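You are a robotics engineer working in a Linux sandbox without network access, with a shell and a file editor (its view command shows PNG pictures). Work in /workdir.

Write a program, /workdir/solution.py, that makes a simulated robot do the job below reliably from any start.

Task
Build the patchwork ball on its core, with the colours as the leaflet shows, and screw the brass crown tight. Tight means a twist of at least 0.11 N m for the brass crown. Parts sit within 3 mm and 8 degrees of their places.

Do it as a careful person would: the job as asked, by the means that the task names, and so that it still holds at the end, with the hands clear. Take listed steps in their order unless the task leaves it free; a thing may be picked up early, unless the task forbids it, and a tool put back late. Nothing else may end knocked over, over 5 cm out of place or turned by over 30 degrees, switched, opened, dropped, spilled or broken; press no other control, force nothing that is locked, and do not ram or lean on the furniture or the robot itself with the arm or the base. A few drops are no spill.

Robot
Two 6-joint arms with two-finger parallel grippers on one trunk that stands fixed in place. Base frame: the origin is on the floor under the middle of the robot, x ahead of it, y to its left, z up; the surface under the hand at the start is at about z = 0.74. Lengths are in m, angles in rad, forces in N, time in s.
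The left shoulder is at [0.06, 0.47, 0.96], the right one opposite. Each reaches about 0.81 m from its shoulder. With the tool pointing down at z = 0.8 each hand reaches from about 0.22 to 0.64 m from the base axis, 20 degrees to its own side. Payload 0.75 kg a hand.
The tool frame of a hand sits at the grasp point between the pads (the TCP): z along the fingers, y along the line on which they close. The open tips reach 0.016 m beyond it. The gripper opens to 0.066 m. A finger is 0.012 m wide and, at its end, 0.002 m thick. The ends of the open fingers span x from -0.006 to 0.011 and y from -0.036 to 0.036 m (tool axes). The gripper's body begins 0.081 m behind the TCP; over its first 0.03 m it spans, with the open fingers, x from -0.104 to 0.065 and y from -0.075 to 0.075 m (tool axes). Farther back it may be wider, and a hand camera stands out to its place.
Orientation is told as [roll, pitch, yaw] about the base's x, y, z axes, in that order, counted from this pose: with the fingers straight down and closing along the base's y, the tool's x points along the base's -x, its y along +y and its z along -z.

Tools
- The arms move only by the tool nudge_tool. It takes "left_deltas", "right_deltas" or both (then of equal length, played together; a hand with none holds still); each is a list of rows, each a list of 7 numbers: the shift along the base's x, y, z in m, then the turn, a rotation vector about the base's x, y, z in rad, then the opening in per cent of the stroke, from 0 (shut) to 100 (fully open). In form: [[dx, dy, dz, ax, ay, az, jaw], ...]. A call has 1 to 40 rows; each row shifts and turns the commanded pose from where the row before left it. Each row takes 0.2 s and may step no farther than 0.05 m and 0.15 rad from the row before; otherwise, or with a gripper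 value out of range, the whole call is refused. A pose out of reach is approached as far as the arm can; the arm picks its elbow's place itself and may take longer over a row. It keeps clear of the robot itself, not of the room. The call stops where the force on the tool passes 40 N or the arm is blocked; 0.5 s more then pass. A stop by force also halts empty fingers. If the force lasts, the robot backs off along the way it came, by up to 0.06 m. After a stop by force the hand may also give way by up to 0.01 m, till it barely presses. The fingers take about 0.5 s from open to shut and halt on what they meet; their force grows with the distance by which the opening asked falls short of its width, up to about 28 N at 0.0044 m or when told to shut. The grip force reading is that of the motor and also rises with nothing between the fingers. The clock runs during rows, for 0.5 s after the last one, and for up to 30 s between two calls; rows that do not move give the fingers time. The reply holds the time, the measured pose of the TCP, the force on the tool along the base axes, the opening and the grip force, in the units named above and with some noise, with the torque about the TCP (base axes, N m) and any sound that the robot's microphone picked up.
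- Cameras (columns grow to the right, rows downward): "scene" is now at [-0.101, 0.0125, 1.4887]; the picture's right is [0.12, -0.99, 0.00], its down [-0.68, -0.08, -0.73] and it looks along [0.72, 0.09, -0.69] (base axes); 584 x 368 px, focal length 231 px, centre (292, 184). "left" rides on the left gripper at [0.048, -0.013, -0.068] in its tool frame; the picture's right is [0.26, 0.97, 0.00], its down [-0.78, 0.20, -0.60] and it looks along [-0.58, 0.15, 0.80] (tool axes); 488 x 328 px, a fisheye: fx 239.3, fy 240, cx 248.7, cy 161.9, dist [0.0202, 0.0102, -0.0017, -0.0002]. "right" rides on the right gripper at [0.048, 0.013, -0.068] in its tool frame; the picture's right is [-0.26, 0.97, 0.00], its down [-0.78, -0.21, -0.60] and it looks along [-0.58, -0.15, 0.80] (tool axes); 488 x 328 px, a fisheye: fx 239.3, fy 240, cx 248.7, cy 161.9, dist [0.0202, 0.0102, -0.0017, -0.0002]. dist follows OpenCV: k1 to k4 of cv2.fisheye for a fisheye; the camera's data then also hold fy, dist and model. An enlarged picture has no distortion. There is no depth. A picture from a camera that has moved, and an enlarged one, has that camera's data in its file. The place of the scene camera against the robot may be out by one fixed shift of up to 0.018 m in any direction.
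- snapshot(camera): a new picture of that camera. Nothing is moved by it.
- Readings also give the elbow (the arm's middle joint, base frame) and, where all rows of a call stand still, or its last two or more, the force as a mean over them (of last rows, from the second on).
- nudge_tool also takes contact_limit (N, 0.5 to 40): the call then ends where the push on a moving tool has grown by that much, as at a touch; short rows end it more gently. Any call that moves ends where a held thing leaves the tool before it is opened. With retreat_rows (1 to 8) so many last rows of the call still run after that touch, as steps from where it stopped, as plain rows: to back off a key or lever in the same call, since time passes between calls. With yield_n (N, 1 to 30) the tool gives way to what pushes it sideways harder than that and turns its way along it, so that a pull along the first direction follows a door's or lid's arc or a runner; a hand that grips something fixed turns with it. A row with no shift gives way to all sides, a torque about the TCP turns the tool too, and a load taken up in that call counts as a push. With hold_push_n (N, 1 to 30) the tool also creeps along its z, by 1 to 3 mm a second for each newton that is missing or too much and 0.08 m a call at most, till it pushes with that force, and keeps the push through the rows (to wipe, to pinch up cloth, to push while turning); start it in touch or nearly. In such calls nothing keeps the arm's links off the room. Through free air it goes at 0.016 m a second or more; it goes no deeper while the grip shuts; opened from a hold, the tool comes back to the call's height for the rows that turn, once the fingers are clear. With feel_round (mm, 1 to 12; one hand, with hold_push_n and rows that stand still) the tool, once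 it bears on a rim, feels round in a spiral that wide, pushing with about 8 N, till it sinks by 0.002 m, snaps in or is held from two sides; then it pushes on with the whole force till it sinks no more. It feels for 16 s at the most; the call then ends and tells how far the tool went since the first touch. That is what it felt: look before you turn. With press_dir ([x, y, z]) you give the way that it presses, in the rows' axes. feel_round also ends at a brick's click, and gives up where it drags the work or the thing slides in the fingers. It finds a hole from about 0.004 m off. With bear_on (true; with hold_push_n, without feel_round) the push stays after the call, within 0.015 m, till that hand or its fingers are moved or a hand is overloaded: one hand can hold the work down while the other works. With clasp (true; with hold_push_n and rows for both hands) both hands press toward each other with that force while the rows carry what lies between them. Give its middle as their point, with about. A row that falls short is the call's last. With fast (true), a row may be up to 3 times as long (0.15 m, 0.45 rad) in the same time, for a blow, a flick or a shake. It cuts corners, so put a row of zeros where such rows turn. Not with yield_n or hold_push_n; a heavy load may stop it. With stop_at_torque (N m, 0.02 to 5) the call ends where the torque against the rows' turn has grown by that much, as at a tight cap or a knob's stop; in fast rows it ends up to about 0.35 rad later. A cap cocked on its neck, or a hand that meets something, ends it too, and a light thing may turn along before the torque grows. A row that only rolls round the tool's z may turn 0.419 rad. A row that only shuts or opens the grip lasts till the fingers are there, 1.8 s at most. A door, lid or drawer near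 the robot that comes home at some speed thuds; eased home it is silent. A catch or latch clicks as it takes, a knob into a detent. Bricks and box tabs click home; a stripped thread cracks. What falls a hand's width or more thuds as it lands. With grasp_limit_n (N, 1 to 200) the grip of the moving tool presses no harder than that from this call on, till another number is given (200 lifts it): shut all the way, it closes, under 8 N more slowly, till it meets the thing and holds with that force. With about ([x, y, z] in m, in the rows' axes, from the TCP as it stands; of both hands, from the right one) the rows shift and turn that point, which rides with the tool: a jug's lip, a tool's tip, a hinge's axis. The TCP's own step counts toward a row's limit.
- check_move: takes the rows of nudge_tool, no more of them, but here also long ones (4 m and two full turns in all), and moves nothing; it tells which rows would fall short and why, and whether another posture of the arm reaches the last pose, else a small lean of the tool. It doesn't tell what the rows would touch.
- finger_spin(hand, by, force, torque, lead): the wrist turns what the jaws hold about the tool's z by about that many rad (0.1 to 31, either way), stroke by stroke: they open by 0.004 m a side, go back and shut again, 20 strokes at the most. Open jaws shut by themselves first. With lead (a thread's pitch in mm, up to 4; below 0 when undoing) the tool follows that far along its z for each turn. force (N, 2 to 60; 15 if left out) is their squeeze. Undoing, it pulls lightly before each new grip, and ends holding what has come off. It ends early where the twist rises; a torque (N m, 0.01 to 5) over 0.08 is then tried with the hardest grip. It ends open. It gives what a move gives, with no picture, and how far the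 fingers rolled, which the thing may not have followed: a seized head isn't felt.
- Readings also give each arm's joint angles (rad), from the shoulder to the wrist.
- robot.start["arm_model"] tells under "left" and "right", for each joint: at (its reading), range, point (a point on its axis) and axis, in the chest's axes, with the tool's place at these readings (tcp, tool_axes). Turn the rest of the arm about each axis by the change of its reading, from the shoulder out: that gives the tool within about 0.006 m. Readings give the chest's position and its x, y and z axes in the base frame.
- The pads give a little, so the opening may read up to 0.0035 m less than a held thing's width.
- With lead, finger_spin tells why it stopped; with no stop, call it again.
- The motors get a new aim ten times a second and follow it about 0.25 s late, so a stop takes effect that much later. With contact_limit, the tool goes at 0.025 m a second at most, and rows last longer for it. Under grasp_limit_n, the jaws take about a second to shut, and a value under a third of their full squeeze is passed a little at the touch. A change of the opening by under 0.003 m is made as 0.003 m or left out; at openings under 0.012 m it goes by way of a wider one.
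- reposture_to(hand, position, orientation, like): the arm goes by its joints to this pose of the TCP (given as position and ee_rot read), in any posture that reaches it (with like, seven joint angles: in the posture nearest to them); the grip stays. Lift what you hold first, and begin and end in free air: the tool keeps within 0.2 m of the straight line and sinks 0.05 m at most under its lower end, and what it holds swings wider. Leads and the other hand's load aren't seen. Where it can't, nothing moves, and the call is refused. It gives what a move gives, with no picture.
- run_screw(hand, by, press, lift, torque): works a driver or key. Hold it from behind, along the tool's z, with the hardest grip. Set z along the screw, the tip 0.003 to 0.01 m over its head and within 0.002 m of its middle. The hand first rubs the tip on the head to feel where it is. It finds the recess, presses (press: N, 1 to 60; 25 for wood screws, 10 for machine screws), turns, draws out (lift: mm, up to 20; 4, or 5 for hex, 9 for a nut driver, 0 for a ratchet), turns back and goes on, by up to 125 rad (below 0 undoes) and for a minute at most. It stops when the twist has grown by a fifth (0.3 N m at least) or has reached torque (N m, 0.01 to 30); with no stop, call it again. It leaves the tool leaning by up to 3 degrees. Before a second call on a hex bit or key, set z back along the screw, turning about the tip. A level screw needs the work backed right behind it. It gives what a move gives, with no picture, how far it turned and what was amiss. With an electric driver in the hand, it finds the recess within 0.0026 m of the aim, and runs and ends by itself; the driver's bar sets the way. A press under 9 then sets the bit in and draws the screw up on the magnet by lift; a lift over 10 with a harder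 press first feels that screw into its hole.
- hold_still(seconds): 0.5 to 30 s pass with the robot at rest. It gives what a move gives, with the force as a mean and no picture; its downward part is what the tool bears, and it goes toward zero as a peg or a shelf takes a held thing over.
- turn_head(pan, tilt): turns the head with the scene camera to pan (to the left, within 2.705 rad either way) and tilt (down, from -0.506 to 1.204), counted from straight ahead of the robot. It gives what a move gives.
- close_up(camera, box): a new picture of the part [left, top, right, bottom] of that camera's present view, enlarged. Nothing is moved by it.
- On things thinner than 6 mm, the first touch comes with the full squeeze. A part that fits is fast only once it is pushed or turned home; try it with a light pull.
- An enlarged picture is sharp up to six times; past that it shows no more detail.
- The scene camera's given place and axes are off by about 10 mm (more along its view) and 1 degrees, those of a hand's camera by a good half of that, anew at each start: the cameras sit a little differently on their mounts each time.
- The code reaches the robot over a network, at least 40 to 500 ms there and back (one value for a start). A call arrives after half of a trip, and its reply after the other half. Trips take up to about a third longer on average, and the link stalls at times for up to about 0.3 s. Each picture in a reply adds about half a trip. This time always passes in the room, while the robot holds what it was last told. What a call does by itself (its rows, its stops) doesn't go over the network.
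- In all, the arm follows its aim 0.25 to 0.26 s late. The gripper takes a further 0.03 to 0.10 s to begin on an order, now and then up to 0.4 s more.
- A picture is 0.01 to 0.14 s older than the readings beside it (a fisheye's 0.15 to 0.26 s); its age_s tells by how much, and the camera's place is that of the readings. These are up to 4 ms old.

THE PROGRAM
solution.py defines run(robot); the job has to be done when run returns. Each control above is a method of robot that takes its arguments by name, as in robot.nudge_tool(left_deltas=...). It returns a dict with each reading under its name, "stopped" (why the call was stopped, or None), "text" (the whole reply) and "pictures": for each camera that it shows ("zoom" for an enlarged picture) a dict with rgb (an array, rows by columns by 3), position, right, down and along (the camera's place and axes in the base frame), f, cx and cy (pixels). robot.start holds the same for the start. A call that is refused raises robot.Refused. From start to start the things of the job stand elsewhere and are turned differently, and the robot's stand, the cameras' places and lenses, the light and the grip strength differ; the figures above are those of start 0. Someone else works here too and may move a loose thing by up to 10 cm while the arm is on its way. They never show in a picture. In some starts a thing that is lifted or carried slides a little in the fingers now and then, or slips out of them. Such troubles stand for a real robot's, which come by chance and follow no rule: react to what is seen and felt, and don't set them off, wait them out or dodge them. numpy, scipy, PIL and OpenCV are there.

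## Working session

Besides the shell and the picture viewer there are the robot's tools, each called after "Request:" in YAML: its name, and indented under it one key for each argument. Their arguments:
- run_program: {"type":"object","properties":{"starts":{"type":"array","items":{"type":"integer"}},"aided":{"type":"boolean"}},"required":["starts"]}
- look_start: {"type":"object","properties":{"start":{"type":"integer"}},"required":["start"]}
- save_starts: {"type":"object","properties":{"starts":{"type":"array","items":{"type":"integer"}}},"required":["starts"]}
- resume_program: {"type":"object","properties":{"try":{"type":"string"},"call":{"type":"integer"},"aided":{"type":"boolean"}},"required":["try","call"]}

Start 0 reads:
time: 0.0
left_position: [0.2695, 0.1064, 1.0657]
left_ee_rot: [0.019, 0.011, -0.003]
left_wrist_force: [-0.3, 0.1, 0.3]
left_torque: [-0.05, 0.02, 0.02]
left_gripper_width: 0.066
left_gripper_force: 0.1
left_joint angles: [1.047, 0.227, 0.0, 1.257, 0.0, 1.682, 1.044]
left_elbow: [0.1229, 0.3611, 1.239]
right_position: [0.261, -0.125, 1.0792]
right_ee_rot: [-0.019, 0.01, 0.005]
right_wrist_force: [-0.5, -0.3, 0.6]
right_torque: [-0.01, 0.04, -0.02]
right_gripper_width: 0.066
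right_gripper_force: 0.0
right_joint angles: [1.044, 0.155, 0.0, 1.311, 0.0, 1.698, 1.038]
right_elbow: [0.113, -0.3789, 1.247]
chest position: [0.0, -0.0001, 0.96]
chest axes: [[1.0, 0.0, 0.0], [0.0, 1.0, 0.0], [0.0, 0.0, 1.0]]
head pan, tilt: [0.119, 0.756]
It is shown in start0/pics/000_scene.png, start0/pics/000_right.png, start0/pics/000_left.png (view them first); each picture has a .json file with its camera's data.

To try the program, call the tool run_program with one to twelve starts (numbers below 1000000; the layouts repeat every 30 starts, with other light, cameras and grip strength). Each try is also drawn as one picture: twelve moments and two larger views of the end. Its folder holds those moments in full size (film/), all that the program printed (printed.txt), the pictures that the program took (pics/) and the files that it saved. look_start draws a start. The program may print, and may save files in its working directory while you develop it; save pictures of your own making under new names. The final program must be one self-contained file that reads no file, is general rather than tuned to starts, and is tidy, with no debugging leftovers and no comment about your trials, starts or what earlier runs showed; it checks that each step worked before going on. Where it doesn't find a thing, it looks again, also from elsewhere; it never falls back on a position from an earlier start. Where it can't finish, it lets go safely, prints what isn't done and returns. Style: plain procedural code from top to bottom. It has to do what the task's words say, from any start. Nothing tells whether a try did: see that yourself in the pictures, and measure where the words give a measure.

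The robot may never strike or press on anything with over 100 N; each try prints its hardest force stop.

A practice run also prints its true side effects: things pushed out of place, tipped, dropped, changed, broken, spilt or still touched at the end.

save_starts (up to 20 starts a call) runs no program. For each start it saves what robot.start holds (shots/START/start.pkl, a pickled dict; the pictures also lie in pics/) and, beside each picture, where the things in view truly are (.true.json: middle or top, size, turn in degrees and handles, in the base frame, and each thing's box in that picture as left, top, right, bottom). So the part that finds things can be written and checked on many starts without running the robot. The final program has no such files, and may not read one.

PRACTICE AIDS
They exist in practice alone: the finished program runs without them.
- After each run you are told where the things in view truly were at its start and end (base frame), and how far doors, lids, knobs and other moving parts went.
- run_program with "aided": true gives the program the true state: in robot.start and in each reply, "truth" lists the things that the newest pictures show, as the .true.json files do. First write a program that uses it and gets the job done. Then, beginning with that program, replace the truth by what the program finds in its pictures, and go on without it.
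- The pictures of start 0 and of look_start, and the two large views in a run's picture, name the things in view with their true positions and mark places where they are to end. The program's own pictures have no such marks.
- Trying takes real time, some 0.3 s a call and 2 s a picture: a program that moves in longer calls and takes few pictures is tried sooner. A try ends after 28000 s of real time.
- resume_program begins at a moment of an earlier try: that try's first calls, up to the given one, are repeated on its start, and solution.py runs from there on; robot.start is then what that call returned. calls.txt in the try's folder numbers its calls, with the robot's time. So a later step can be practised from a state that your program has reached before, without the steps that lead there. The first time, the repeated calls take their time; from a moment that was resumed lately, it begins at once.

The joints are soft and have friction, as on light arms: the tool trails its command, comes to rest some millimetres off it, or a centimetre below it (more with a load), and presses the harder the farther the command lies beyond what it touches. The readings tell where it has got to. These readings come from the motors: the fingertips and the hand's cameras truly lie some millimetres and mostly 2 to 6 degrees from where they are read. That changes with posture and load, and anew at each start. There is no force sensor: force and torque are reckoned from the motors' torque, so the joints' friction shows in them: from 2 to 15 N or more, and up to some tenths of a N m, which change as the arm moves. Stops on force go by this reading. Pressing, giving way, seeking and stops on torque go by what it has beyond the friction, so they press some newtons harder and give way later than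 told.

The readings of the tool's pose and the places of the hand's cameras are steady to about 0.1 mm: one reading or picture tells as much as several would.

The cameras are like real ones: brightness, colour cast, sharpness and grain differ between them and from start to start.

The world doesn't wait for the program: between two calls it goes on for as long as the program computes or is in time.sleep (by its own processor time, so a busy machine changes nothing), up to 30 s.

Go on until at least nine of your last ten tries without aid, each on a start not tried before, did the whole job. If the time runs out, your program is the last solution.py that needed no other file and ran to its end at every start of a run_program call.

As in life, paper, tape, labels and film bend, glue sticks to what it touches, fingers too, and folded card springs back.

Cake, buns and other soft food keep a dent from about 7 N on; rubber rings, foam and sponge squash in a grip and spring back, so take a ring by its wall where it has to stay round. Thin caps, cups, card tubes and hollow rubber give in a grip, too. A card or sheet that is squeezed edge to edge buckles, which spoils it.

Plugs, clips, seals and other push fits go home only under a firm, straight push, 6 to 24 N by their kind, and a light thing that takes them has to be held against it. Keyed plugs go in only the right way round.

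```bash
cd /workdir; ls -laR . | head -50; cat start0/pics/*.json; nproc; free -g; python3 -V; python3 -c "import cv2,scipy,numpy;print(cv2.__version__,scipy.__version__,numpy.__version__)"; pip list 2>/dev/null
```

```text
.:
total 16
drwxr-xr-x  4 agent agent 4096 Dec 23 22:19 .
drwxr-xr-x 22 root  root  4096 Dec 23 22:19 ..
drwxr-xr-x  2 agent agent 4096 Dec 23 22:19 pics
drwxr-xr-x  3 agent agent 4096 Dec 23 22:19 start0

./pics:
total 8
drwxr-xr-x 2 agent agent 4096 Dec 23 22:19 .
drwxr-xr-x 4 agent agent 4096 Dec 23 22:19 ..

./start0:
total 12
drwxr-xr-x 3 agent agent 4096 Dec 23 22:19 .
drwxr-xr-x 4 agent agent 4096 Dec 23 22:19 ..
drwxr-xr-x 2 agent agent 4096 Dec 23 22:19 pics

./start0/pics:
total 836
drwxr-xr-x 2 agent agent   4096 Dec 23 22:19 .
drwxr-xr-x 3 agent agent   4096 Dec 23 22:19 ..
-rw-r--r-- 1 agent agent    274 Jan  1  1970 000_left.json
-rw-r--r-- 1 agent agent 265358 Jan  1  1970 000_left.png
-rw-r--r-- 1 agent agent    276 Jan  1  1970 000_right.json
-rw-r--r-- 1 agent agent 240839 Jan  1  1970 000_right.png
-rw-r--r-- 1 agent agent    197 Jan  1  1970 000_scene.json
-rw-r--r-- 1 agent agent 326217 Jan  1  1970 000_scene.png
{"position": [0.2228, 0.0927, 1.1343], "right": [-0.252, 0.9675, 0.0218], "down": [0.7838, 0.1908, 0.5911], "along": [0.5677, 0.1661, -0.8063], "f": 239.3, "cx": 248.7, "cy": 161.9, "fy": 240.0, "dist": [0.0202, 0.0102, -0.0017, -0.0002], "model": "fisheye", "age_s": 0.175}{"position": [0.215, -0.1119, 1.1474], "right": [0.2518, 0.9676, -0.0213], "down": [0.7831, -0.1908, 0.592], "along": [0.5687, -0.1658, -0.8057], "f": 239.3, "cx": 248.7, "cy": 161.9, "fy": 240.0, "dist": [0.0202, 0.0102, -0.0017, -0.0002], "model": "fisheye", "age_s": 0.221}{"position": [-0.101, 0.0125, 1.4887], "right": [0.1177, -0.993, 0.0], "down":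 [-0.6815, -0.0808, -0.7274], "along": [0.7223, 0.0856, -0.6863], "f": 231.0, "cx": 292.0, "cy": 184.0, "age_s": 0.036}2
               total        used        free      shared  buff/cache   available
Mem:               3           0           3           0           0           3
Swap:              0           0           0
Python 3.13.15
4.12.0 1.16.1 2.3.5
```

View /workdir/start0/pics/000_scene.png

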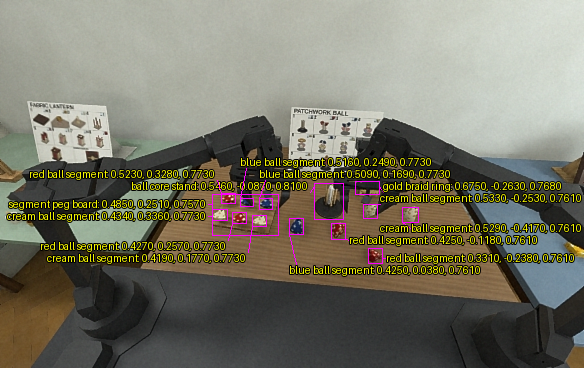

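View /workdir/start0/pics/000_right.png

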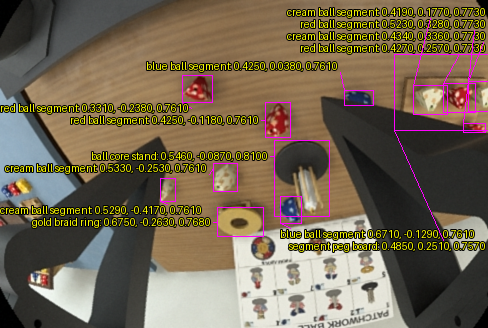

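View /workdir/start0/pics/000_left.png

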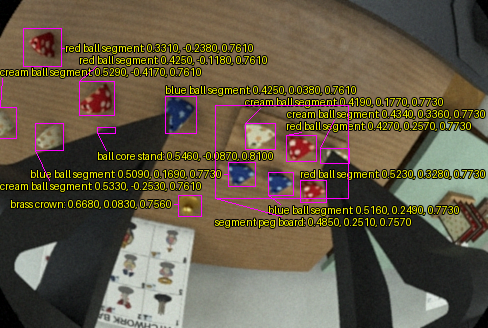

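Request:
save_starts:
  starts: [0,1,2,3,4,5,6,7,8,9,10,11,12,13,14,15,16,17,18,19]

```text
shots/0: start.pkl, pics/000_scene.true.json, pics/000_right.true.json, pics/000_left.true.json
shots/1: start.pkl, pics/000_scene.true.json, pics/000_right.true.json, pics/000_left.true.json
shots/2: start.pkl, pics/000_scene.true.json, pics/000_right.true.json, pics/000_left.true.json
shots/3: start.pkl, pics/000_scene.true.json, pics/000_right.true.json, pics/000_left.true.json
shots/4: start.pkl, pics/000_scene.true.json, pics/000_right.true.json, pics/000_left.true.json
shots/5: start.pkl, pics/000_scene.true.json, pics/000_right.true.json, pics/000_left.true.json
shots/6: start.pkl, pics/000_scene.true.json, pics/000_right.true.json, pics/000_left.true.json
shots/7: start.pkl, pics/000_scene.true.json, pics/000_right.true.json, pics/000_left.true.json
shots/8: start.pkl, pics/000_scene.true.json, pics/000_right.true.json, pics/000_left.true.json
shots/9: start.pkl, pics/000_scene.true.json, pics/000_right.true.json, pics/000_left.true.json
shots/10: start.pkl, pics/000_scene.true.json, pics/000_right.true.json, pics/000_left.true.json
shots/11: start.pkl, pics/000_scene.true.json, pics/000_right.true.json, pics/000_left.true.json
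shots/12: start.pkl, pics/000_scene.true.json, pics/000_right.true.json, pics/000_left.true.json
shots/13: start.pkl, pics/000_scene.true.json, pics/000_right.true.json, pics/000_left.true.json
shots/14: start.pkl, pics/000_scene.true.json, pics/000_right.true.json, pics/000_left.true.json
shots/15: start.pkl, pics/000_scene.true.json, pics/000_right.true.json, pics/000_left.true.json
shots/16: start.pkl, pics/000_scene.true.json, pics/000_right.true.json, pics/000_left.true.json
shots/17: start.pkl, pics/000_scene.true.json, pics/000_right.true.json, pics/000_left.true.json
shots/18: start.pkl, pics/000_scene.true.json, pics/000_right.true.json, pics/000_left.true.json
shots/19: start.pkl, pics/000_scene.true.json, pics/000_right.true.json, pics/000_left.true.json
```

```bash
cd /workdir; ls -R shots | head -30; cat shots/0/pics/*scene.true.json 2>/dev/null || find . -name "*.true.json" | head
```

```text
shots:
0
1
10
11
12
13
14
15
16
17
18
19
2
3
4
5
6
7
8
9

shots/0:
pics
start.pkl

shots/0/pics:
000_left.json
000_left.png
000_left.true.json
{"time_s": 0.0, "things": [{"name": "ball core stand", "centre": [0.546, -0.087, 0.81], "size": [0.12, 0.12, 0.14], "yaw": 14.0, "tilt": 0, "foot_top_z": [0.74, 0.88], "box": [314, 183, 343, 219]}, {"name": "red ball segment", "centre": [0.427, 0.257, 0.773], "size": [0.044, 0.054, 0.042], "yaw": 175.0, "tilt": 178, "foot_top_z": [0.751, 0.795], "box": [232, 212, 246, 223]}, {"name": "blue ball segment", "centre": [0.509, 0.169, 0.773], "size": [0.044, 0.054, 0.042], "yaw": 175.0, "tilt": 178, "foot_top_z": [0.751, 0.795], "box": [259, 198, 272, 209]}, {"name": "cream ball segment", "centre": [0.434, 0.336, 0.773], "size": [0.044, 0.054, 0.042], "yaw": 175.0, "tilt": 178, "foot_top_z": [0.751, 0.795], "box": [212, 209, 227, 220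]}, {"name": "red ball segment", "centre": [0.523, 0.328, 0.773], "size": [0.044, 0.054, 0.042], "yaw": 175.0, "tilt": 178, "foot_top_z": [0.751, 0.795], "box": [221, 193, 235, 203]}, {"name": "blue ball segment", "centre": [0.516, 0.249, 0.773], "size": [0.044, 0.054, 0.042], "yaw": 175.0, "tilt": 178, "foot_top_z": [0.751, 0.795], "box": [240, 198, 253, 206]}, {"name": "cream ball segment", "centre": [0.419, 0.177, 0.773], "size": [0.044, 0.054, 0.042], "yaw": 175.0, "tilt": 178, "foot_top_z": [0.751, 0.795], "box": [252, 215, 266, 226]}, {"name": "blue ball segment", "centre": [0.425, 0.038, 0.761], "size": [0.044, 0.054, 0.042], "yaw": 168.0, "tilt": 0, "foot_top_z": [0.74, 0.782], "box": [289, 218, 303, 234]}, {"name": "cream ball segment", "centre": [0.529, -0.417, 0.761], "size": [0.044, 0.054, 0.042], "yaw": 131.0, "tilt": 0, "foot_top_z": [0.74, 0.782], "box": [402, 207, 418, 222]}, {"name": "red ball segment", "centre": [0.331, -0.238, 0.761], "size": [0.044, 0.054, 0.042], "yaw": -31.0, "tilt": 0, "foot_top_z": [0.74, 0.782], "box": [368, 248, 382, 263]}, {"name": "blue ball segment", "centre": [0.671, -0.129, 0.761], "size": [0.044, 0.054, 0.042], "yaw": -141.0, "tilt": 0, "foot_top_z": [0.74, 0.782]}, {"name": "cream ball segment", "centre": [0.533, -0.253, 0.761], "size": [0.044, 0.054, 0.042], "yaw": 88.0, "tilt": 0, "foot_top_z": [0.74, 0.782], "box": [363, 204, 377, 218]}, {"name": "red ball segment", "centre": [0.425, -0.118, 0.761], "size": [0.044, 0.054, 0.042], "yaw": 101.0, "tilt": 0, "foot_top_z": [0.74, 0.782], "box": [331, 223, 345, 239]}, {"name": "gold braid ring", "centre": [0.675, -0.263, 0.768], "size": [0.113, 0.113, 0.009], "yaw": -90.0, "tilt": 0, "foot_top_z": [0.764, 0.773], "box": [355, 181, 379, 194]}, {"name": "brass crown", "centre":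 [0.668, 0.083, 0.756], "size": [0.057, 0.057, 0.032], "yaw": -57.0, "tilt": 0, "foot_top_z": [0.74, 0.772]}, {"name": "segment peg board", "centre": [0.485, 0.251, 0.757], "size": [0.23, 0.17, 0.034], "yaw": -95.0, "tilt": 0, "foot_top_z": [0.74, 0.774], "box": [212, 194, 278, 235]}]}
```

Request:
save_starts:
  starts: [20,21,22,23,24,25,26,27,28,29]

```text
shots/20: start.pkl, pics/000_scene.true.json, pics/000_right.true.json, pics/000_left.true.json
shots/21: start.pkl, pics/000_scene.true.json, pics/000_right.true.json, pics/000_left.true.json
shots/22: start.pkl, pics/000_scene.true.json, pics/000_right.true.json, pics/000_left.true.json
shots/23: start.pkl, pics/000_scene.true.json, pics/000_right.true.json, pics/000_left.true.json
shots/24: start.pkl, pics/000_scene.true.json, pics/000_right.true.json, pics/000_left.true.json
shots/25: start.pkl, pics/000_scene.true.json, pics/000_right.true.json, pics/000_left.true.json
shots/26: start.pkl, pics/000_scene.true.json, pics/000_right.true.json, pics/000_left.true.json
shots/27: start.pkl, pics/000_scene.true.json, pics/000_right.true.json, pics/000_left.true.json
shots/28: start.pkl, pics/000_scene.true.json, pics/000_right.true.json, pics/000_left.true.json
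shots/29: start.pkl, pics/000_scene.true.json, pics/000_right.true.json, pics/000_left.true.json
```

```bash
cd /workdir; python3 -c "
import pickle,json,numpy as np
s=pickle.load(open('shots/0/start.pkl','rb'))
def show(k,v,ind=0):
    if isinstance(v,dict):
        print(' '*ind+str(k)+':')
        for a,b in v.items(): show(a,b,ind+2)
    elif isinstance(v,np.ndarray) and v.size>20: print(' '*ind+str(k),v.shape)
    else: print(' '*ind+str(k),v)
show('start',s)
"; ls shots/0/pics pics
```

```text
start:
  stopped None
  text time: 0.0
left_position: [0.2695, 0.1064, 1.0657]
left_ee_rot: [0.019, 0.011, -0.003]
left_wrist_force: [-0.3, 0.1, 0.3]
left_torque: [-0.05, 0.02, 0.02]
left_gripper_width: 0.066
left_gripper_force: 0.1
left_joint angles: [1.047, 0.227, 0.0, 1.257, 0.0, 1.682, 1.044]
left_elbow: [0.1229, 0.3611, 1.239]
right_position: [0.261, -0.125, 1.0792]
right_ee_rot: [-0.019, 0.01, 0.005]
right_wrist_force: [-0.5, -0.3, 0.6]
right_torque: [-0.01, 0.04, -0.02]
right_gripper_width: 0.066
right_gripper_force: 0.0
right_joint angles: [1.044, 0.155, 0.0, 1.311, 0.0, 1.698, 1.038]
right_elbow: [0.113, -0.3789, 1.247]
chest position: [0.0, -0.0001, 0.96]
chest axes: [[1.0, 0.0, 0.0], [0.0, 1.0, 0.0], [0.0, 0.0, 1.0]]
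head pan, tilt: [0.119, 0.756]
  time 0.0
  left_position [0.2695, 0.1064, 1.0657]
  left_ee_rot [0.019, 0.011, -0.003]
  left_wrist_force [-0.3, 0.1, 0.3]
  left_torque [-0.05, 0.02, 0.02]
  left_gripper_width 0.066
  left_gripper_force 0.1
  left_joint angles [1.047, 0.227, 0.0, 1.257, 0.0, 1.682, 1.044]
  left_elbow [0.1229, 0.3611, 1.239]
  right_position [0.261, -0.125, 1.0792]
  right_ee_rot [-0.019, 0.01, 0.005]
  right_wrist_force [-0.5, -0.3, 0.6]
  right_torque [-0.01, 0.04, -0.02]
  right_gripper_width 0.066
  right_gripper_force 0.0
  right_joint angles [1.044, 0.155, 0.0, 1.311, 0.0, 1.698, 1.038]
  right_elbow [0.113, -0.3789, 1.247]
  chest position [0.0, -0.0001, 0.96]
  chest axes [[1.0, 0.0, 0.0], [0.0, 1.0, 0.0], [0.0, 0.0, 1.0]]
  head pan, tilt [0.119, 0.756]
  pictures:
    scene:
      position [-0.101   0.0125  1.4887]
      right [ 0.1177 -0.993   0.    ]
      down [-0.6815 -0.0808 -0.7274]
      along [ 0.7223  0.0856 -0.6863]
      f 231.0
      cx 292.0
      cy 184.0
      age_s 0.036
      rgb (368, 584, 3)
    right:
      position [ 0.215  -0.1119  1.1474]
      right [ 0.2518  0.9676 -0.0213]
      down [ 0.7831 -0.1908  0.592 ]
      along [ 0.5687 -0.1658 -0.8057]
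      f 239.3
      cx 248.7
      cy 161.9
      fy 240.0
      dist [ 0.0202  0.0102 -0.0017 -0.0002]
      model fisheye
      age_s 0.221
      rgb (328, 488, 3)
    left:
      position [0.2228 0.0927 1.1343]
      right [-0.252   0.9675  0.0218]
      down [0.7838 0.1908 0.5911]
      along [ 0.5677  0.1661 -0.8063]
      f 239.3
      cx 248.7
      cy 161.9
      fy 240.0
      dist [ 0.0202  0.0102 -0.0017 -0.0002]
      model fisheye
      age_s 0.175
      rgb (328, 488, 3)
  arm_model:
    left:
      at [1.04807, 0.22637, 0.0, 1.25681, 0.00052, 1.68162, 1.04353]
      range [[-3.05433, 3.05433], [-1.81514, 1.22173], [0.0, 0.0], [0.03491, 3.10669], [-3.05433, 3.05433], [-1.8326, 2.19911], [-3.05433, 3.05433]]
      point [[0.06, 0.47, -0.048], [0.06, 0.47, 0.0], [0.06, 0.47, 0.0], [0.1226, 0.3614, 0.279], [0.222, 0.1888, 0.2965], [0.2718, 0.1025, 0.3052], [0.2705, 0.1045, 0.2005]]
      axis [[0.0, 0.0, -1.0], [0.8665, 0.4993, 0.0], [0.0, 0.0, 0.0], [0.8665, 0.4993, 0.0], [-0.4973, 0.8631, -0.0875], [0.8665, 0.4992, -0.0005], [0.012, -0.0199, 0.9997]]
      slides [False, False, False, False, False, False, False]
      tcp [0.2695, 0.1064, 0.1056]
      tool_axes [[-0.9999, 0.0037, 0.0113], [0.0039, 0.9998, 0.0199], [-0.0112, 0.0199, -0.9997]]
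    right:
      at [1.04318, 0.15516, 0.0, 1.31004, 0.00035, 1.69821, 1.03777]
      range [[-3.05433, 3.05433], [-1.81514, 1.22173], [0.0, 0.0], [0.03491, 3.10669], [-3.05433, 3.05433], [-1.8326, 2.19911], [-3.05433, 3.05433]]
      point [[0.06, -0.47, -0.0481], [0.06, -0.47, 0.0], [0.06, -0.47, 0.0], [0.113, -0.3791, 0.2872], [0.2131, -0.2072, 0.3083], [0.2632, -0.1213, 0.3188], [0.262, -0.1233, 0.2141]]
      axis [[0.0, 0.0, 1.0], [-0.864, 0.5034, 0.0], [0.0, 0.0, 0.0], [-0.864, 0.5034, 0.0], [0.5006, 0.8592, 0.1054], [-0.864, 0.5034, 0.0003], [-0.0112, -0.0187, -0.9998]]
      slides [False, False, False, False, False, False, False]
      tcp [0.261, -0.1251, 0.1191]
      tool_axes [[-0.9999, -0.0045, 0.0105], [-0.0047, 0.9998, -0.0186], [-0.0104, -0.0187, -0.9998]]
pics:

shots/0/pics:
000_left.json
000_left.png
000_left.true.json
000_right.json
000_right.png
000_right.true.json
000_scene.json
000_scene.png
000_scene.true.json
```

```bash
cd /workdir; python3 -c "
import json,glob
for s in range(30):
    t=json.load(open(f'shots/{s}/pics/000_scene.true.json'))
    names={}
    for c in ['scene','left','right']:
        t2=json.load(open(f'shots/{s}/pics/000_{c}.true.json'))
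        for th in t2['things']:
            names[(th['name'],tuple(th['centre']))]=th
    print('==',s,len(names))
    for k,th in names.items():
        if s<4 or 'ball segment' not in th['name']: print('   ',th['name'],th['centre'],th['size'],th['yaw'],th['tilt'],th['foot_top_z'], {k:v for k,v in th.items() if k not in ('name','centre','size','yaw','tilt','foot_top_z','box')})
"
python3 -c "
from PIL import Image
W=Image.new('RGB',(584*3,368*4))
for i in range(12):
    W.paste(Image.open(f'/workdir/shots/{i}/pics/000_scene.png'),((i%3)*584,(i//3)*368))
W.save('/workdir/pics/m0.png')
"
```

```text
== 0 16
    ball core stand [0.546, -0.087, 0.81] [0.12, 0.12, 0.14] 14.0 0 [0.74, 0.88] {}
    red ball segment [0.427, 0.257, 0.773] [0.044, 0.054, 0.042] 175.0 178 [0.751, 0.795] {}
    blue ball segment [0.509, 0.169, 0.773] [0.044, 0.054, 0.042] 175.0 178 [0.751, 0.795] {}
    cream ball segment [0.434, 0.336, 0.773] [0.044, 0.054, 0.042] 175.0 178 [0.751, 0.795] {}
    red ball segment [0.523, 0.328, 0.773] [0.044, 0.054, 0.042] 175.0 178 [0.751, 0.795] {}
    blue ball segment [0.516, 0.249, 0.773] [0.044, 0.054, 0.042] 175.0 178 [0.751, 0.795] {}
    cream ball segment [0.419, 0.177, 0.773] [0.044, 0.054, 0.042] 175.0 178 [0.751, 0.795] {}
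    blue ball segment [0.425, 0.038, 0.761] [0.044, 0.054, 0.042] 168.0 0 [0.74, 0.782] {}
    cream ball segment [0.529, -0.417, 0.761] [0.044, 0.054, 0.042] 131.0 0 [0.74, 0.782] {}
    red ball segment [0.331, -0.238, 0.761] [0.044, 0.054, 0.042] -31.0 0 [0.74, 0.782] {}
    blue ball segment [0.671, -0.129, 0.761] [0.044, 0.054, 0.042] -141.0 0 [0.74, 0.782] {}
    cream ball segment [0.533, -0.253, 0.761] [0.044, 0.054, 0.042] 88.0 0 [0.74, 0.782] {}
    red ball segment [0.425, -0.118, 0.761] [0.044, 0.054, 0.042] 101.0 0 [0.74, 0.782] {}
    gold braid ring [0.675, -0.263, 0.768] [0.113, 0.113, 0.009] -90.0 0 [0.764, 0.773] {}
    brass crown [0.668, 0.083, 0.756] [0.057, 0.057, 0.032] -57.0 0 [0.74, 0.772] {}
    segment peg board [0.485, 0.251, 0.757] [0.23, 0.17, 0.034] -95.0 0 [0.74, 0.774] {}
== 1 16
    ball core stand [0.724, 0.316, 0.81] [0.12, 0.12, 0.14] 128.0 0 [0.74, 0.88] {}
    red ball segment [0.435, 0.249, 0.773] [0.044, 0.054, 0.042] -154.0 178 [0.751, 0.795] {}
    blue ball segment [0.551, 0.217, 0.773] [0.044, 0.054, 0.042] -154.0 178 [0.751, 0.795] {}
    cream ball segment [0.4, 0.321, 0.773] [0.044, 0.054, 0.042] -154.0 178 [0.751, 0.795] {}
    red ball segment [0.481, 0.36, 0.773] [0.044, 0.054, 0.042] -154.0 178 [0.751, 0.795] {}
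    blue ball segment [0.516, 0.289, 0.773] [0.044, 0.054, 0.042] -154.0 178 [0.751, 0.795] {}
    cream ball segment [0.471, 0.177, 0.773] [0.044, 0.054, 0.042] -154.0 178 [0.751, 0.795] {}
    blue ball segment [0.558, -0.366, 0.761] [0.044, 0.054, 0.042] -59.0 0 [0.74, 0.782] {}
    cream ball segment [0.703, -0.324, 0.761] [0.044, 0.054, 0.042] -155.0 0 [0.74, 0.782] {}
    red ball segment [0.336, -0.275, 0.761] [0.044, 0.054, 0.042] -69.0 0 [0.74, 0.782] {}
    blue ball segment [0.551, -0.083, 0.761] [0.044, 0.054, 0.042] 131.0 0 [0.74, 0.782] {}
    cream ball segment [0.439, -0.268, 0.761] [0.044, 0.054, 0.042] 27.0 0 [0.74, 0.782] {}
    red ball segment [0.382, -0.114, 0.761] [0.044, 0.054, 0.042] 78.0 0 [0.74, 0.782] {}
    gold braid ring [0.57, -0.215, 0.768] [0.113, 0.113, 0.009] -91.0 0 [0.764, 0.773] {}
    brass crown [0.386, 0.001, 0.756] [0.057, 0.057, 0.032] 131.0 0 [0.74, 0.772] {}
    segment peg board [0.488, 0.275, 0.757] [0.23, 0.17, 0.034] -64.0 0 [0.74, 0.774] {}
== 2 16
    ball core stand [0.632, -0.146, 0.81] [0.12, 0.12, 0.14] -3.0 0 [0.74, 0.88] {}
    red ball segment [0.406, 0.186, 0.773] [0.044, 0.054, 0.042] 174.0 178 [0.751, 0.795] {}
    blue ball segment [0.487, 0.097, 0.773] [0.044, 0.054, 0.042] 174.0 178 [0.751, 0.795] {}
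    cream ball segment [0.414, 0.266, 0.773] [0.044, 0.054, 0.042] 174.0 178 [0.751, 0.795] {}
    red ball segment [0.504, 0.256, 0.773] [0.044, 0.054, 0.042] 174.0 178 [0.751, 0.795] {}
    blue ball segment [0.495, 0.177, 0.773] [0.044, 0.054, 0.042] 174.0 178 [0.751, 0.795] {}
    cream ball segment [0.397, 0.107, 0.773] [0.044, 0.054, 0.042] 174.0 178 [0.751, 0.795] {}
    blue ball segment [0.505, -0.545, 0.761] [0.044, 0.054, 0.042] -173.0 0 [0.74, 0.782] {}
    cream ball segment [0.508, -0.155, 0.761] [0.044, 0.054, 0.042] 59.0 0 [0.74, 0.782] {}
    red ball segment [0.507, 0.007, 0.761] [0.044, 0.054, 0.042] 7.0 0 [0.74, 0.782] {}
    blue ball segment [0.455, -0.409, 0.761] [0.044, 0.054, 0.042] 47.0 0 [0.74, 0.782] {}
    cream ball segment [0.6, -0.375, 0.761] [0.044, 0.054, 0.042] -152.0 0 [0.74, 0.782] {}
    red ball segment [0.362, -0.203, 0.761] [0.044, 0.054, 0.042] 95.0 0 [0.74, 0.782] {}
    gold braid ring [0.714, -0.292, 0.768] [0.113, 0.113, 0.009] -84.0 0 [0.764, 0.773] {}
    brass crown [0.671, 0.134, 0.756] [0.057, 0.057, 0.032] 50.0 0 [0.74, 0.772] {}
    segment peg board [0.464, 0.18, 0.757] [0.23, 0.17, 0.034] -96.0 0 [0.74, 0.774] {}
== 3 16
    ball core stand [0.564, -0.073, 0.81] [0.12, 0.12, 0.14] -90.0 0 [0.74, 0.88] {}
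    red ball segment [0.422, 0.231, 0.773] [0.044, 0.054, 0.042] -163.0 178 [0.751, 0.795] {}
    blue ball segment [0.531, 0.18, 0.773] [0.044, 0.054, 0.042] -163.0 178 [0.751, 0.795] {}
    cream ball segment [0.399, 0.308, 0.773] [0.044, 0.054, 0.042] -163.0 178 [0.751, 0.795] {}
    red ball segment [0.485, 0.334, 0.773] [0.044, 0.054, 0.042] -163.0 178 [0.751, 0.795] {}
    blue ball segment [0.508, 0.257, 0.773] [0.044, 0.054, 0.042] -163.0 178 [0.751, 0.795] {}
    cream ball segment [0.445, 0.154, 0.773] [0.044, 0.054, 0.042] -163.0 178 [0.751, 0.795] {}
    blue ball segment [0.442, 0.043, 0.761] [0.044, 0.054, 0.042] -178.0 0 [0.74, 0.782] {}
    cream ball segment [0.533, -0.502, 0.761] [0.044, 0.054, 0.042] -68.0 0 [0.74, 0.782] {}
    red ball segment [0.566, 0.043, 0.761] [0.044, 0.054, 0.042] 23.0 0 [0.74, 0.782] {}
    blue ball segment [0.674, -0.055, 0.761] [0.044, 0.054, 0.042] 5.0 0 [0.74, 0.782] {}
    cream ball segment [0.329, -0.055, 0.761] [0.044, 0.054, 0.042] 46.0 0 [0.74, 0.782] {}
    red ball segment [0.534, -0.19, 0.761] [0.044, 0.054, 0.042] 48.0 0 [0.74, 0.782] {}
    gold braid ring [0.756, -0.245, 0.768] [0.113, 0.113, 0.009] -101.0 0 [0.764, 0.773] {}
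    brass crown [0.66, 0.068, 0.756] [0.057, 0.057, 0.032] -21.0 0 [0.74, 0.772] {}
    segment peg board [0.478, 0.248, 0.757] [0.23, 0.17, 0.034] -73.0 0 [0.74, 0.774] {}
== 4 16
    ball core stand [0.609, -0.081, 0.81] [0.12, 0.12, 0.14] 85.0 0 [0.74, 0.88] {}
    gold braid ring [0.636, -0.255, 0.768] [0.113, 0.113, 0.009] -67.0 0 [0.764, 0.773] {}
    brass crown [0.433, -0.062, 0.756] [0.057, 0.057, 0.032] 85.0 0 [0.74, 0.772] {}
    ring rest [0.636, -0.255, 0.752] [0.08, 0.09, 0.024] -67.0 0 [0.74, 0.764] {}
== 5 16
    ball core stand [0.439, -0.042, 0.81] [0.12, 0.12, 0.14] 95.0 0 [0.74, 0.88] {}
    gold braid ring [0.556, -0.328, 0.768] [0.113, 0.113, 0.009] -101.0 0 [0.764, 0.773] {}
    brass crown [0.641, 0.023, 0.756] [0.057, 0.057, 0.032] 146.0 0 [0.74, 0.772] {}
    cream lantern panel [0.53, 0.835, 0.815] [0.09, 0.005, 0.139] 0.0 3 [0.746, 0.885] {}
== 6 16
    ball core stand [0.652, 0.103, 0.81] [0.12, 0.12, 0.14] 84.0 0 [0.74, 0.88] {}
    gold braid ring [0.638, -0.153, 0.768] [0.113, 0.113, 0.009] -82.0 0 [0.764, 0.773] {}
    brass crown [0.667, 0.351, 0.756] [0.057, 0.057, 0.032] 4.0 0 [0.74, 0.772] {}
    segment peg board [0.465, 0.327, 0.757] [0.23, 0.17, 0.034] -66.0 0 [0.74, 0.774] {}
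== 7 16
    ball core stand [0.527, -0.014, 0.81] [0.12, 0.12, 0.14] -54.0 0 [0.74, 0.88] {}
    gold braid ring [0.722, -0.265, 0.768] [0.113, 0.113, 0.009] -101.0 0 [0.764, 0.773] {}
    brass crown [0.667, 0.221, 0.756] [0.057, 0.057, 0.032] 42.0 0 [0.74, 0.772] {}
    segment peg board [0.449, 0.228, 0.757] [0.23, 0.17, 0.034] -106.0 0 [0.74, 0.774] {}
== 8 16
    ball core stand [0.532, 0.125, 0.81] [0.12, 0.12, 0.14] 63.0 0 [0.74, 0.88] {}
    gold braid ring [0.591, -0.076, 0.768] [0.113, 0.113, 0.009] -86.0 0 [0.764, 0.773] {}
    brass crown [0.686, 0.136, 0.756] [0.057, 0.057, 0.032] -114.0 0 [0.74, 0.772] {}
    ring rest [0.591, -0.076, 0.752] [0.08, 0.09, 0.024] -86.0 0 [0.74, 0.764] {}
== 9 16
    ball core stand [0.631, 0.086, 0.81] [0.12, 0.12, 0.14] 57.0 0 [0.74, 0.88] {}
    gold braid ring [0.665, -0.1, 0.768] [0.113, 0.113, 0.009] -90.0 0 [0.764, 0.773] {}
    brass crown [0.461, 0.106, 0.756] [0.057, 0.057, 0.032] 88.0 0 [0.74, 0.772] {}
    segment peg board [0.544, 0.305, 0.757] [0.23, 0.17, 0.034] -91.0 0 [0.74, 0.774] {}
== 10 16
    ball core stand [0.408, 0.047, 0.81] [0.12, 0.12, 0.14] 4.0 0 [0.74, 0.88] {}
    gold braid ring [0.595, -0.151, 0.768] [0.113, 0.113, 0.009] -95.0 0 [0.764, 0.773] {}
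    brass crown [0.599, -0.004, 0.756] [0.057, 0.057, 0.032] 56.0 0 [0.74, 0.772] {}
    ring rest [0.595, -0.151, 0.752] [0.08, 0.09, 0.024] -95.0 0 [0.74, 0.764] {}
== 11 16
    ball core stand [0.653, -0.155, 0.81] [0.12, 0.12, 0.14] 105.0 0 [0.74, 0.88] {}
    gold braid ring [0.667, -0.321, 0.768] [0.113, 0.113, 0.009] -91.0 0 [0.764, 0.773] {}
    brass crown [0.608, 0.041, 0.756] [0.057, 0.057, 0.032] 21.0 0 [0.74, 0.772] {}
    segment peg board [0.432, 0.158, 0.757] [0.23, 0.17, 0.034] -104.0 0 [0.74, 0.774] {}
== 12 16
    ball core stand [0.603, -0.051, 0.81] [0.12, 0.12, 0.14] 14.0 0 [0.74, 0.88] {}
    gold braid ring [0.646, -0.325, 0.768] [0.113, 0.113, 0.009] -91.0 0 [0.764, 0.773] {}
    brass crown [0.618, -0.221, 0.756] [0.057, 0.057, 0.032] 89.0 0 [0.74, 0.772] {}
    segment peg board [0.473, 0.191, 0.757] [0.23, 0.17, 0.034] -110.0 0 [0.74, 0.774] {}
== 13 16
    ball core stand [0.44, -0.035, 0.81] [0.12, 0.12, 0.14] 140.0 0 [0.74, 0.88] {}
    gold braid ring [0.726, -0.254, 0.768] [0.113, 0.113, 0.009] -76.0 0 [0.764, 0.773] {}
    brass crown [0.649, 0.332, 0.756] [0.057, 0.057, 0.032] -73.0 0 [0.74, 0.772] {}
    segment peg board [0.479, 0.204, 0.757] [0.23, 0.17, 0.034] -73.0 0 [0.74, 0.774] {}
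== 14 16
    ball core stand [0.591, -0.056, 0.81] [0.12, 0.12, 0.14] 70.0 0 [0.74, 0.88] {}
    gold braid ring [0.669, -0.331, 0.768] [0.113, 0.113, 0.009] -97.0 0 [0.764, 0.773] {}
    brass crown [0.651, 0.155, 0.756] [0.057, 0.057, 0.032] 9.0 0 [0.74, 0.772] {}
    segment peg board [0.495, 0.19, 0.757] [0.23, 0.17, 0.034] -79.0 0 [0.74, 0.774] {}
== 15 16
    ball core stand [0.633, 0.142, 0.81] [0.12, 0.12, 0.14] 171.0 0 [0.74, 0.88] {}
    gold braid ring [0.645, -0.128, 0.768] [0.113, 0.113, 0.009] -81.0 0 [0.764, 0.773] {}
    brass crown [0.622, 0.536, 0.756] [0.057, 0.057, 0.032] 180.0 0 [0.74, 0.772] {}
    segment peg board [0.512, 0.365, 0.757] [0.23, 0.17, 0.034] -91.0 0 [0.74, 0.774] {}
== 16 16
    ball core stand [0.538, 0.037, 0.81] [0.12, 0.12, 0.14] 66.0 0 [0.74, 0.88] {}
    gold braid ring [0.664, -0.191, 0.768] [0.113, 0.113, 0.009] -84.0 0 [0.764, 0.773] {}
    brass crown [0.703, 0.239, 0.756] [0.057, 0.057, 0.032] 40.0 0 [0.74, 0.772] {}
    ring rest [0.664, -0.191, 0.752] [0.08, 0.09, 0.024] -84.0 0 [0.74, 0.764] {}
== 17 16
    ball core stand [0.472, -0.031, 0.81] [0.12, 0.12, 0.14] -2.0 0 [0.74, 0.88] {}
    gold braid ring [0.67, -0.219, 0.768] [0.113, 0.113, 0.009] -103.0 0 [0.764, 0.773] {}
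    brass crown [0.373, 0.201, 0.756] [0.057, 0.057, 0.032] -20.0 0 [0.74, 0.772] {}
    ring rest [0.67, -0.219, 0.752] [0.08, 0.09, 0.024] -103.0 0 [0.74, 0.764] {}
== 18 16
    ball core stand [0.458, -0.035, 0.81] [0.12, 0.12, 0.14] -122.0 0 [0.74, 0.88] {}
    gold braid ring [0.629, -0.174, 0.768] [0.113, 0.113, 0.009] -89.0 0 [0.764, 0.773] {}
    brass crown [0.643, 0.046, 0.756] [0.057, 0.057, 0.032] 109.0 0 [0.74, 0.772] {}
    segment peg board [0.427, 0.199, 0.757] [0.23, 0.17, 0.034] -94.0 0 [0.74, 0.774] {}
== 19 16
    ball core stand [0.579, 0.047, 0.81] [0.12, 0.12, 0.14] -174.0 0 [0.74, 0.88] {}
    gold braid ring [0.648, -0.103, 0.768] [0.113, 0.113, 0.009] -83.0 0 [0.764, 0.773] {}
    brass crown [0.665, 0.468, 0.756] [0.057, 0.057, 0.032] 49.0 0 [0.74, 0.772] {}
    segment peg board [0.409, 0.3, 0.757] [0.23, 0.17, 0.034] -82.0 0 [0.74, 0.774] {}
== 20 16
    ball core stand [0.641, 0.135, 0.81] [0.12, 0.12, 0.14] 175.0 0 [0.74, 0.88] {}
    gold braid ring [0.588, -0.13, 0.768] [0.113, 0.113, 0.009] -84.0 0 [0.764, 0.773] {}
    brass crown [0.675, 0.369, 0.756] [0.057, 0.057, 0.032] 97.0 0 [0.74, 0.772] {}
    segment peg board [0.433, 0.359, 0.757] [0.23, 0.17, 0.034] -106.0 0 [0.74, 0.774] {}
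== 21 16
    ball core stand [0.611, 0.081, 0.81] [0.12, 0.12, 0.14] 168.0 0 [0.74, 0.88] {}
    gold braid ring [0.619, -0.091, 0.768] [0.113, 0.113, 0.009] -106.0 0 [0.764, 0.773] {}
    brass crown [0.706, 0.286, 0.756] [0.057, 0.057, 0.032] 157.0 0 [0.74, 0.772] {}
    segment peg board [0.509, 0.366, 0.757] [0.23, 0.17, 0.034] -73.0 0 [0.74, 0.774] {}
== 22 16
    ball core stand [0.623, 0.145, 0.81] [0.12, 0.12, 0.14] 148.0 0 [0.74, 0.88] {}
    gold braid ring [0.596, -0.078, 0.768] [0.113, 0.113, 0.009] -108.0 0 [0.764, 0.773] {}
    brass crown [0.738, 0.299, 0.756] [0.057, 0.057, 0.032] 6.0 0 [0.74, 0.772] {}
    segment peg board [0.488, 0.374, 0.757] [0.23, 0.17, 0.034] -100.0 0 [0.74, 0.774] {}
== 23 16
    ball core stand [0.513, 0.076, 0.81] [0.12, 0.12, 0.14] -26.0 0 [0.74, 0.88] {}
    gold braid ring [0.573, -0.086, 0.768] [0.113, 0.113, 0.009] -92.0 0 [0.764, 0.773] {}
    brass crown [0.709, 0.254, 0.756] [0.057, 0.057, 0.032] -163.0 0 [0.74, 0.772] {}
    ring rest [0.573, -0.086, 0.752] [0.08, 0.09, 0.024] -92.0 0 [0.74, 0.764] {}
== 24 16
    ball core stand [0.546, -0.017, 0.81] [0.12, 0.12, 0.14] 67.0 0 [0.74, 0.88] {}
    gold braid ring [0.64, -0.256, 0.768] [0.113, 0.113, 0.009] -82.0 0 [0.764, 0.773] {}
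    brass crown [0.645, 0.159, 0.756] [0.057, 0.057, 0.032] 105.0 0 [0.74, 0.772] {}
    segment peg board [0.49, 0.2, 0.757] [0.23, 0.17, 0.034] -94.0 0 [0.74, 0.774] {}
== 25 16
    ball core stand [0.508, -0.142, 0.81] [0.12, 0.12, 0.14] -101.0 0 [0.74, 0.88] {}
    gold braid ring [0.595, -0.401, 0.768] [0.113, 0.113, 0.009] -89.0 0 [0.764, 0.773] {}
    brass crown [0.598, -0.282, 0.756] [0.057, 0.057, 0.032] -38.0 0 [0.74, 0.772] {}
    cream lantern panel [0.53, 0.735, 0.815] [0.09, 0.005, 0.139] 0.0 3 [0.746, 0.885] {}
== 26 16
    ball core stand [0.567, 0.035, 0.81] [0.12, 0.12, 0.14] 28.0 0 [0.74, 0.88] {}
    gold braid ring [0.655, -0.18, 0.768] [0.113, 0.113, 0.009] -108.0 0 [0.764, 0.773] {}
    brass crown [0.645, 0.324, 0.756] [0.057, 0.057, 0.032] -136.0 0 [0.74, 0.772] {}
    segment peg board [0.475, 0.272, 0.757] [0.23, 0.17, 0.034] -92.0 0 [0.74, 0.774] {}
== 27 16
    ball core stand [0.648, 0.151, 0.81] [0.12, 0.12, 0.14] 172.0 0 [0.74, 0.88] {}
    gold braid ring [0.568, -0.154, 0.768] [0.113, 0.113, 0.009] -70.0 0 [0.764, 0.773] {}
    brass crown [0.631, 0.361, 0.756] [0.057, 0.057, 0.032] -125.0 0 [0.74, 0.772] {}
    segment peg board [0.454, 0.246, 0.757] [0.23, 0.17, 0.034] -89.0 0 [0.74, 0.774] {}
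== 28 16
    ball core stand [0.561, -0.123, 0.81] [0.12, 0.12, 0.14] -95.0 0 [0.74, 0.88] {}
    gold braid ring [0.622, -0.357, 0.768] [0.113, 0.113, 0.009] -78.0 0 [0.764, 0.773] {}
    brass crown [0.281, 0.064, 0.756] [0.057, 0.057, 0.032] 9.0 0 [0.74, 0.772] {}
    segment peg board [0.551, 0.109, 0.757] [0.23, 0.17, 0.034] -87.0 0 [0.74, 0.774] {}
== 29 16
    ball core stand [0.432, 0.063, 0.81] [0.12, 0.12, 0.14] -138.0 0 [0.74, 0.88] {}
    gold braid ring [0.665, -0.15, 0.768] [0.113, 0.113, 0.009] -90.0 0 [0.764, 0.773] {}
    brass crown [0.594, 0.04, 0.756] [0.057, 0.057, 0.032] -95.0 0 [0.74, 0.772] {}
    segment peg board [0.441, 0.319, 0.757] [0.23, 0.17, 0.034] -76.0 0 [0.74, 0.774] {}
```

View /workdir/pics/m0.png

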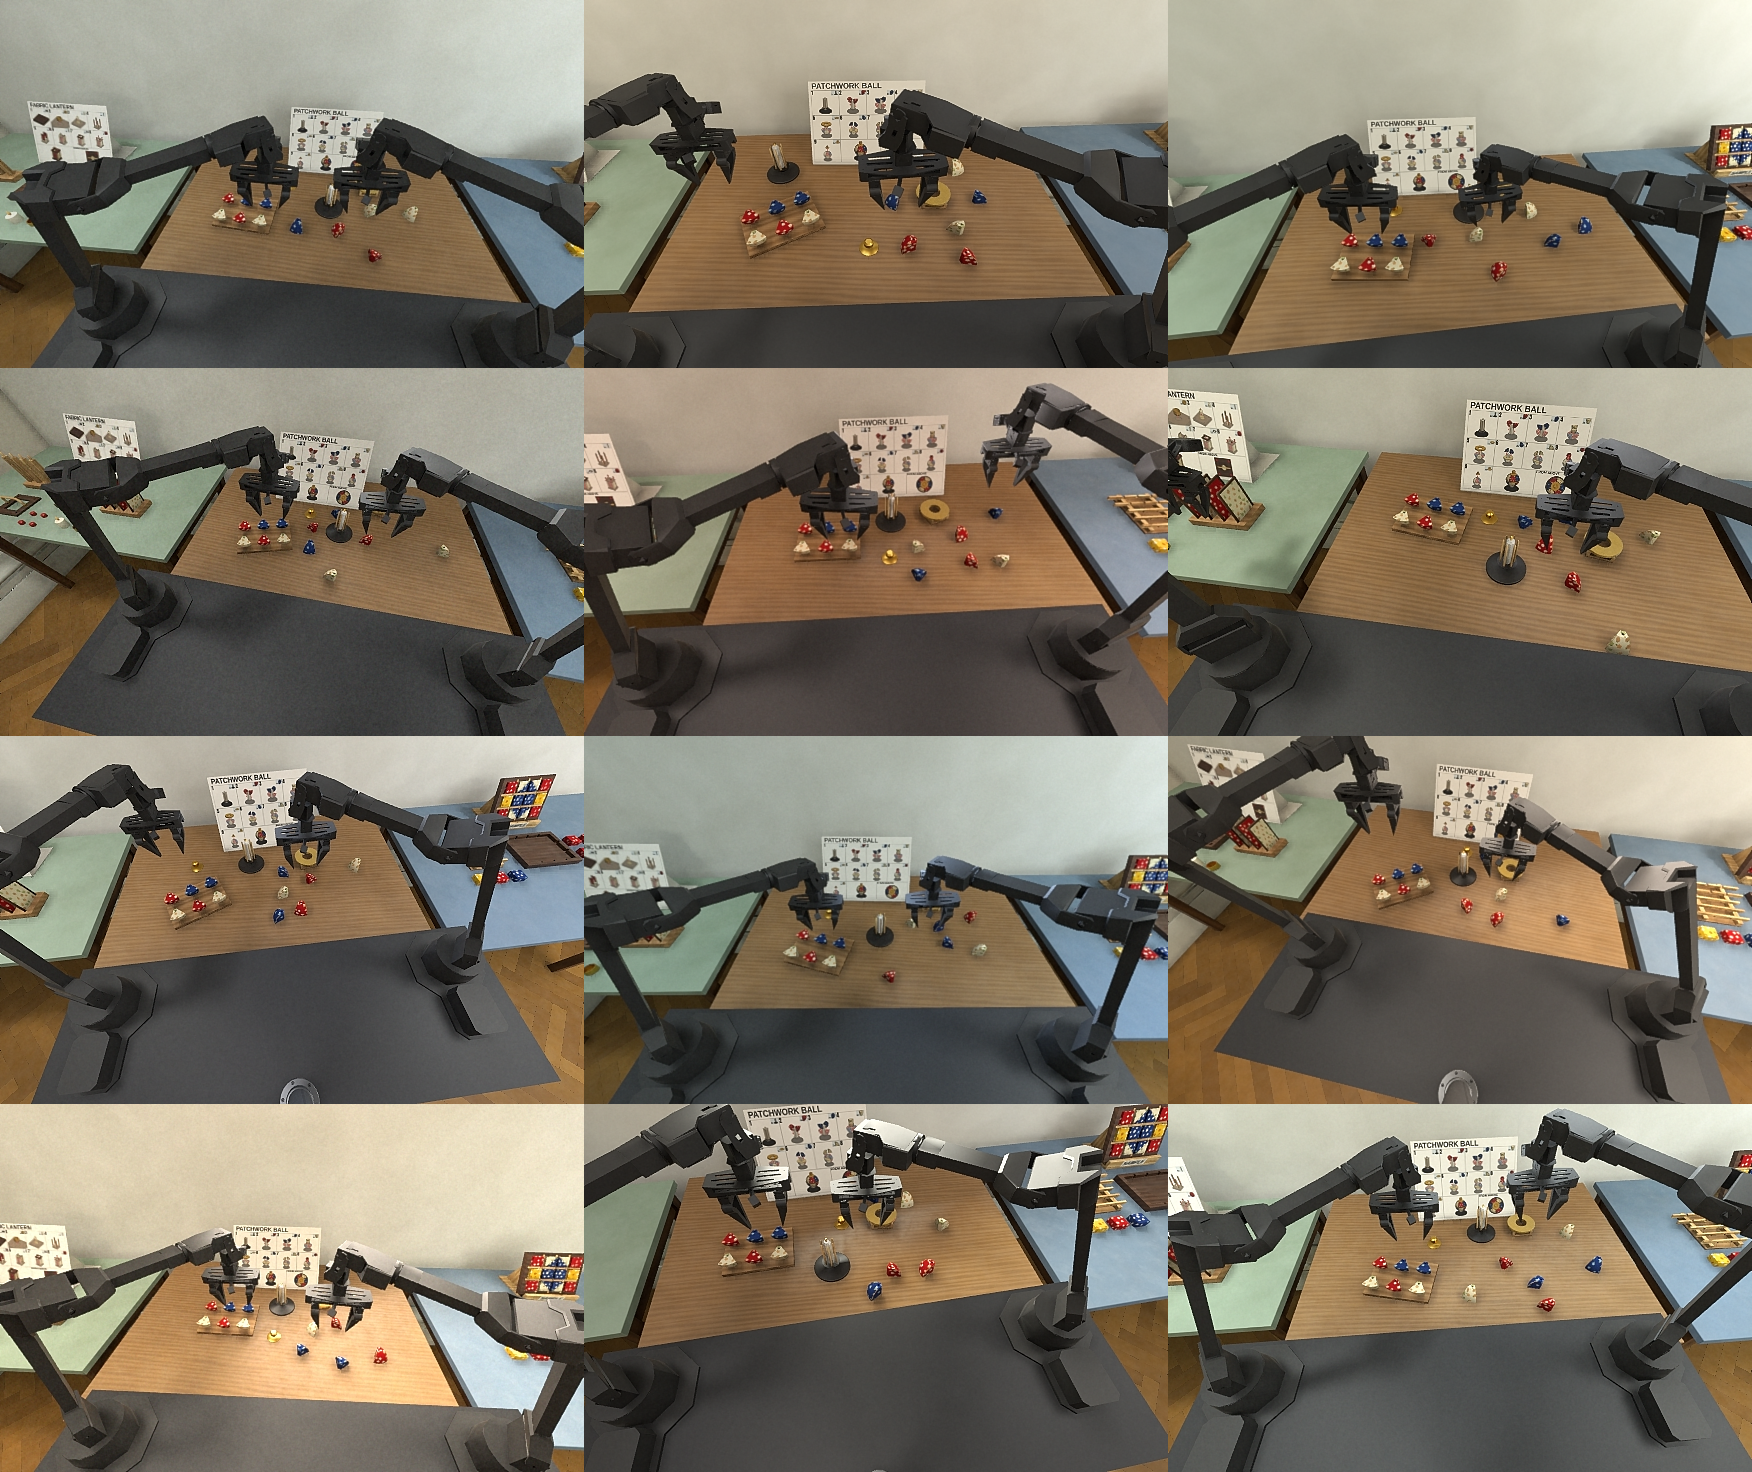

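```bash
cd /workdir; cat > solution.py <<'EOF'
import numpy as np, pickle
from PIL import Image
def proj(p,X):
    d=np.array(X)-p['position']
    z=d@p['along']
    return p['cx']+p['f']*(d@p['right'])/z, p['cy']+p['f']*(d@p['down'])/z
def run(robot):
    s=robot.start
    L=np.array([0.3,0.42,1.05])-s['left_position']; R=np.array([0.3,-0.45,1.05])-s['right_position']
    n=12
    r=robot.nudge_tool(left_deltas=[list(L/n)+[0,0,0,100]]*n,right_deltas=[list(R/n)+[0,0,0,100]]*n)
    print(r['text']); print(r.keys(), r['pictures'].keys())
    print(r.get('truth'))
    p=robot.snapshot(camera='scene')['pictures']['scene']
    r=robot.close_up(camera='scene',box=[280,100,400,180]); print(r['text']); print({k:(v if k!='rgb' else v.shape) for k,v in r['pictures']['zoom'].items()})
    for b in [[288,104,342,144],[336,104,390,144],[288,140,342,180],[336,140,390,180]]:
        robot.close_up(camera='scene',box=b)
    for X in [[0.546,-0.087,0.8],[0.485,0.251,0.76],[0.675,-0.263,0.76],[0.668,0.083,0.756],[0.425,0.038,0.76],[0.425,-0.118,0.76]]:
        u,v=proj(p,X)
        robot.close_up(camera='scene',box=[int(u-45),int(v-30),int(u+45),int(v+30)])
EOF
```

```text
(no output)
```

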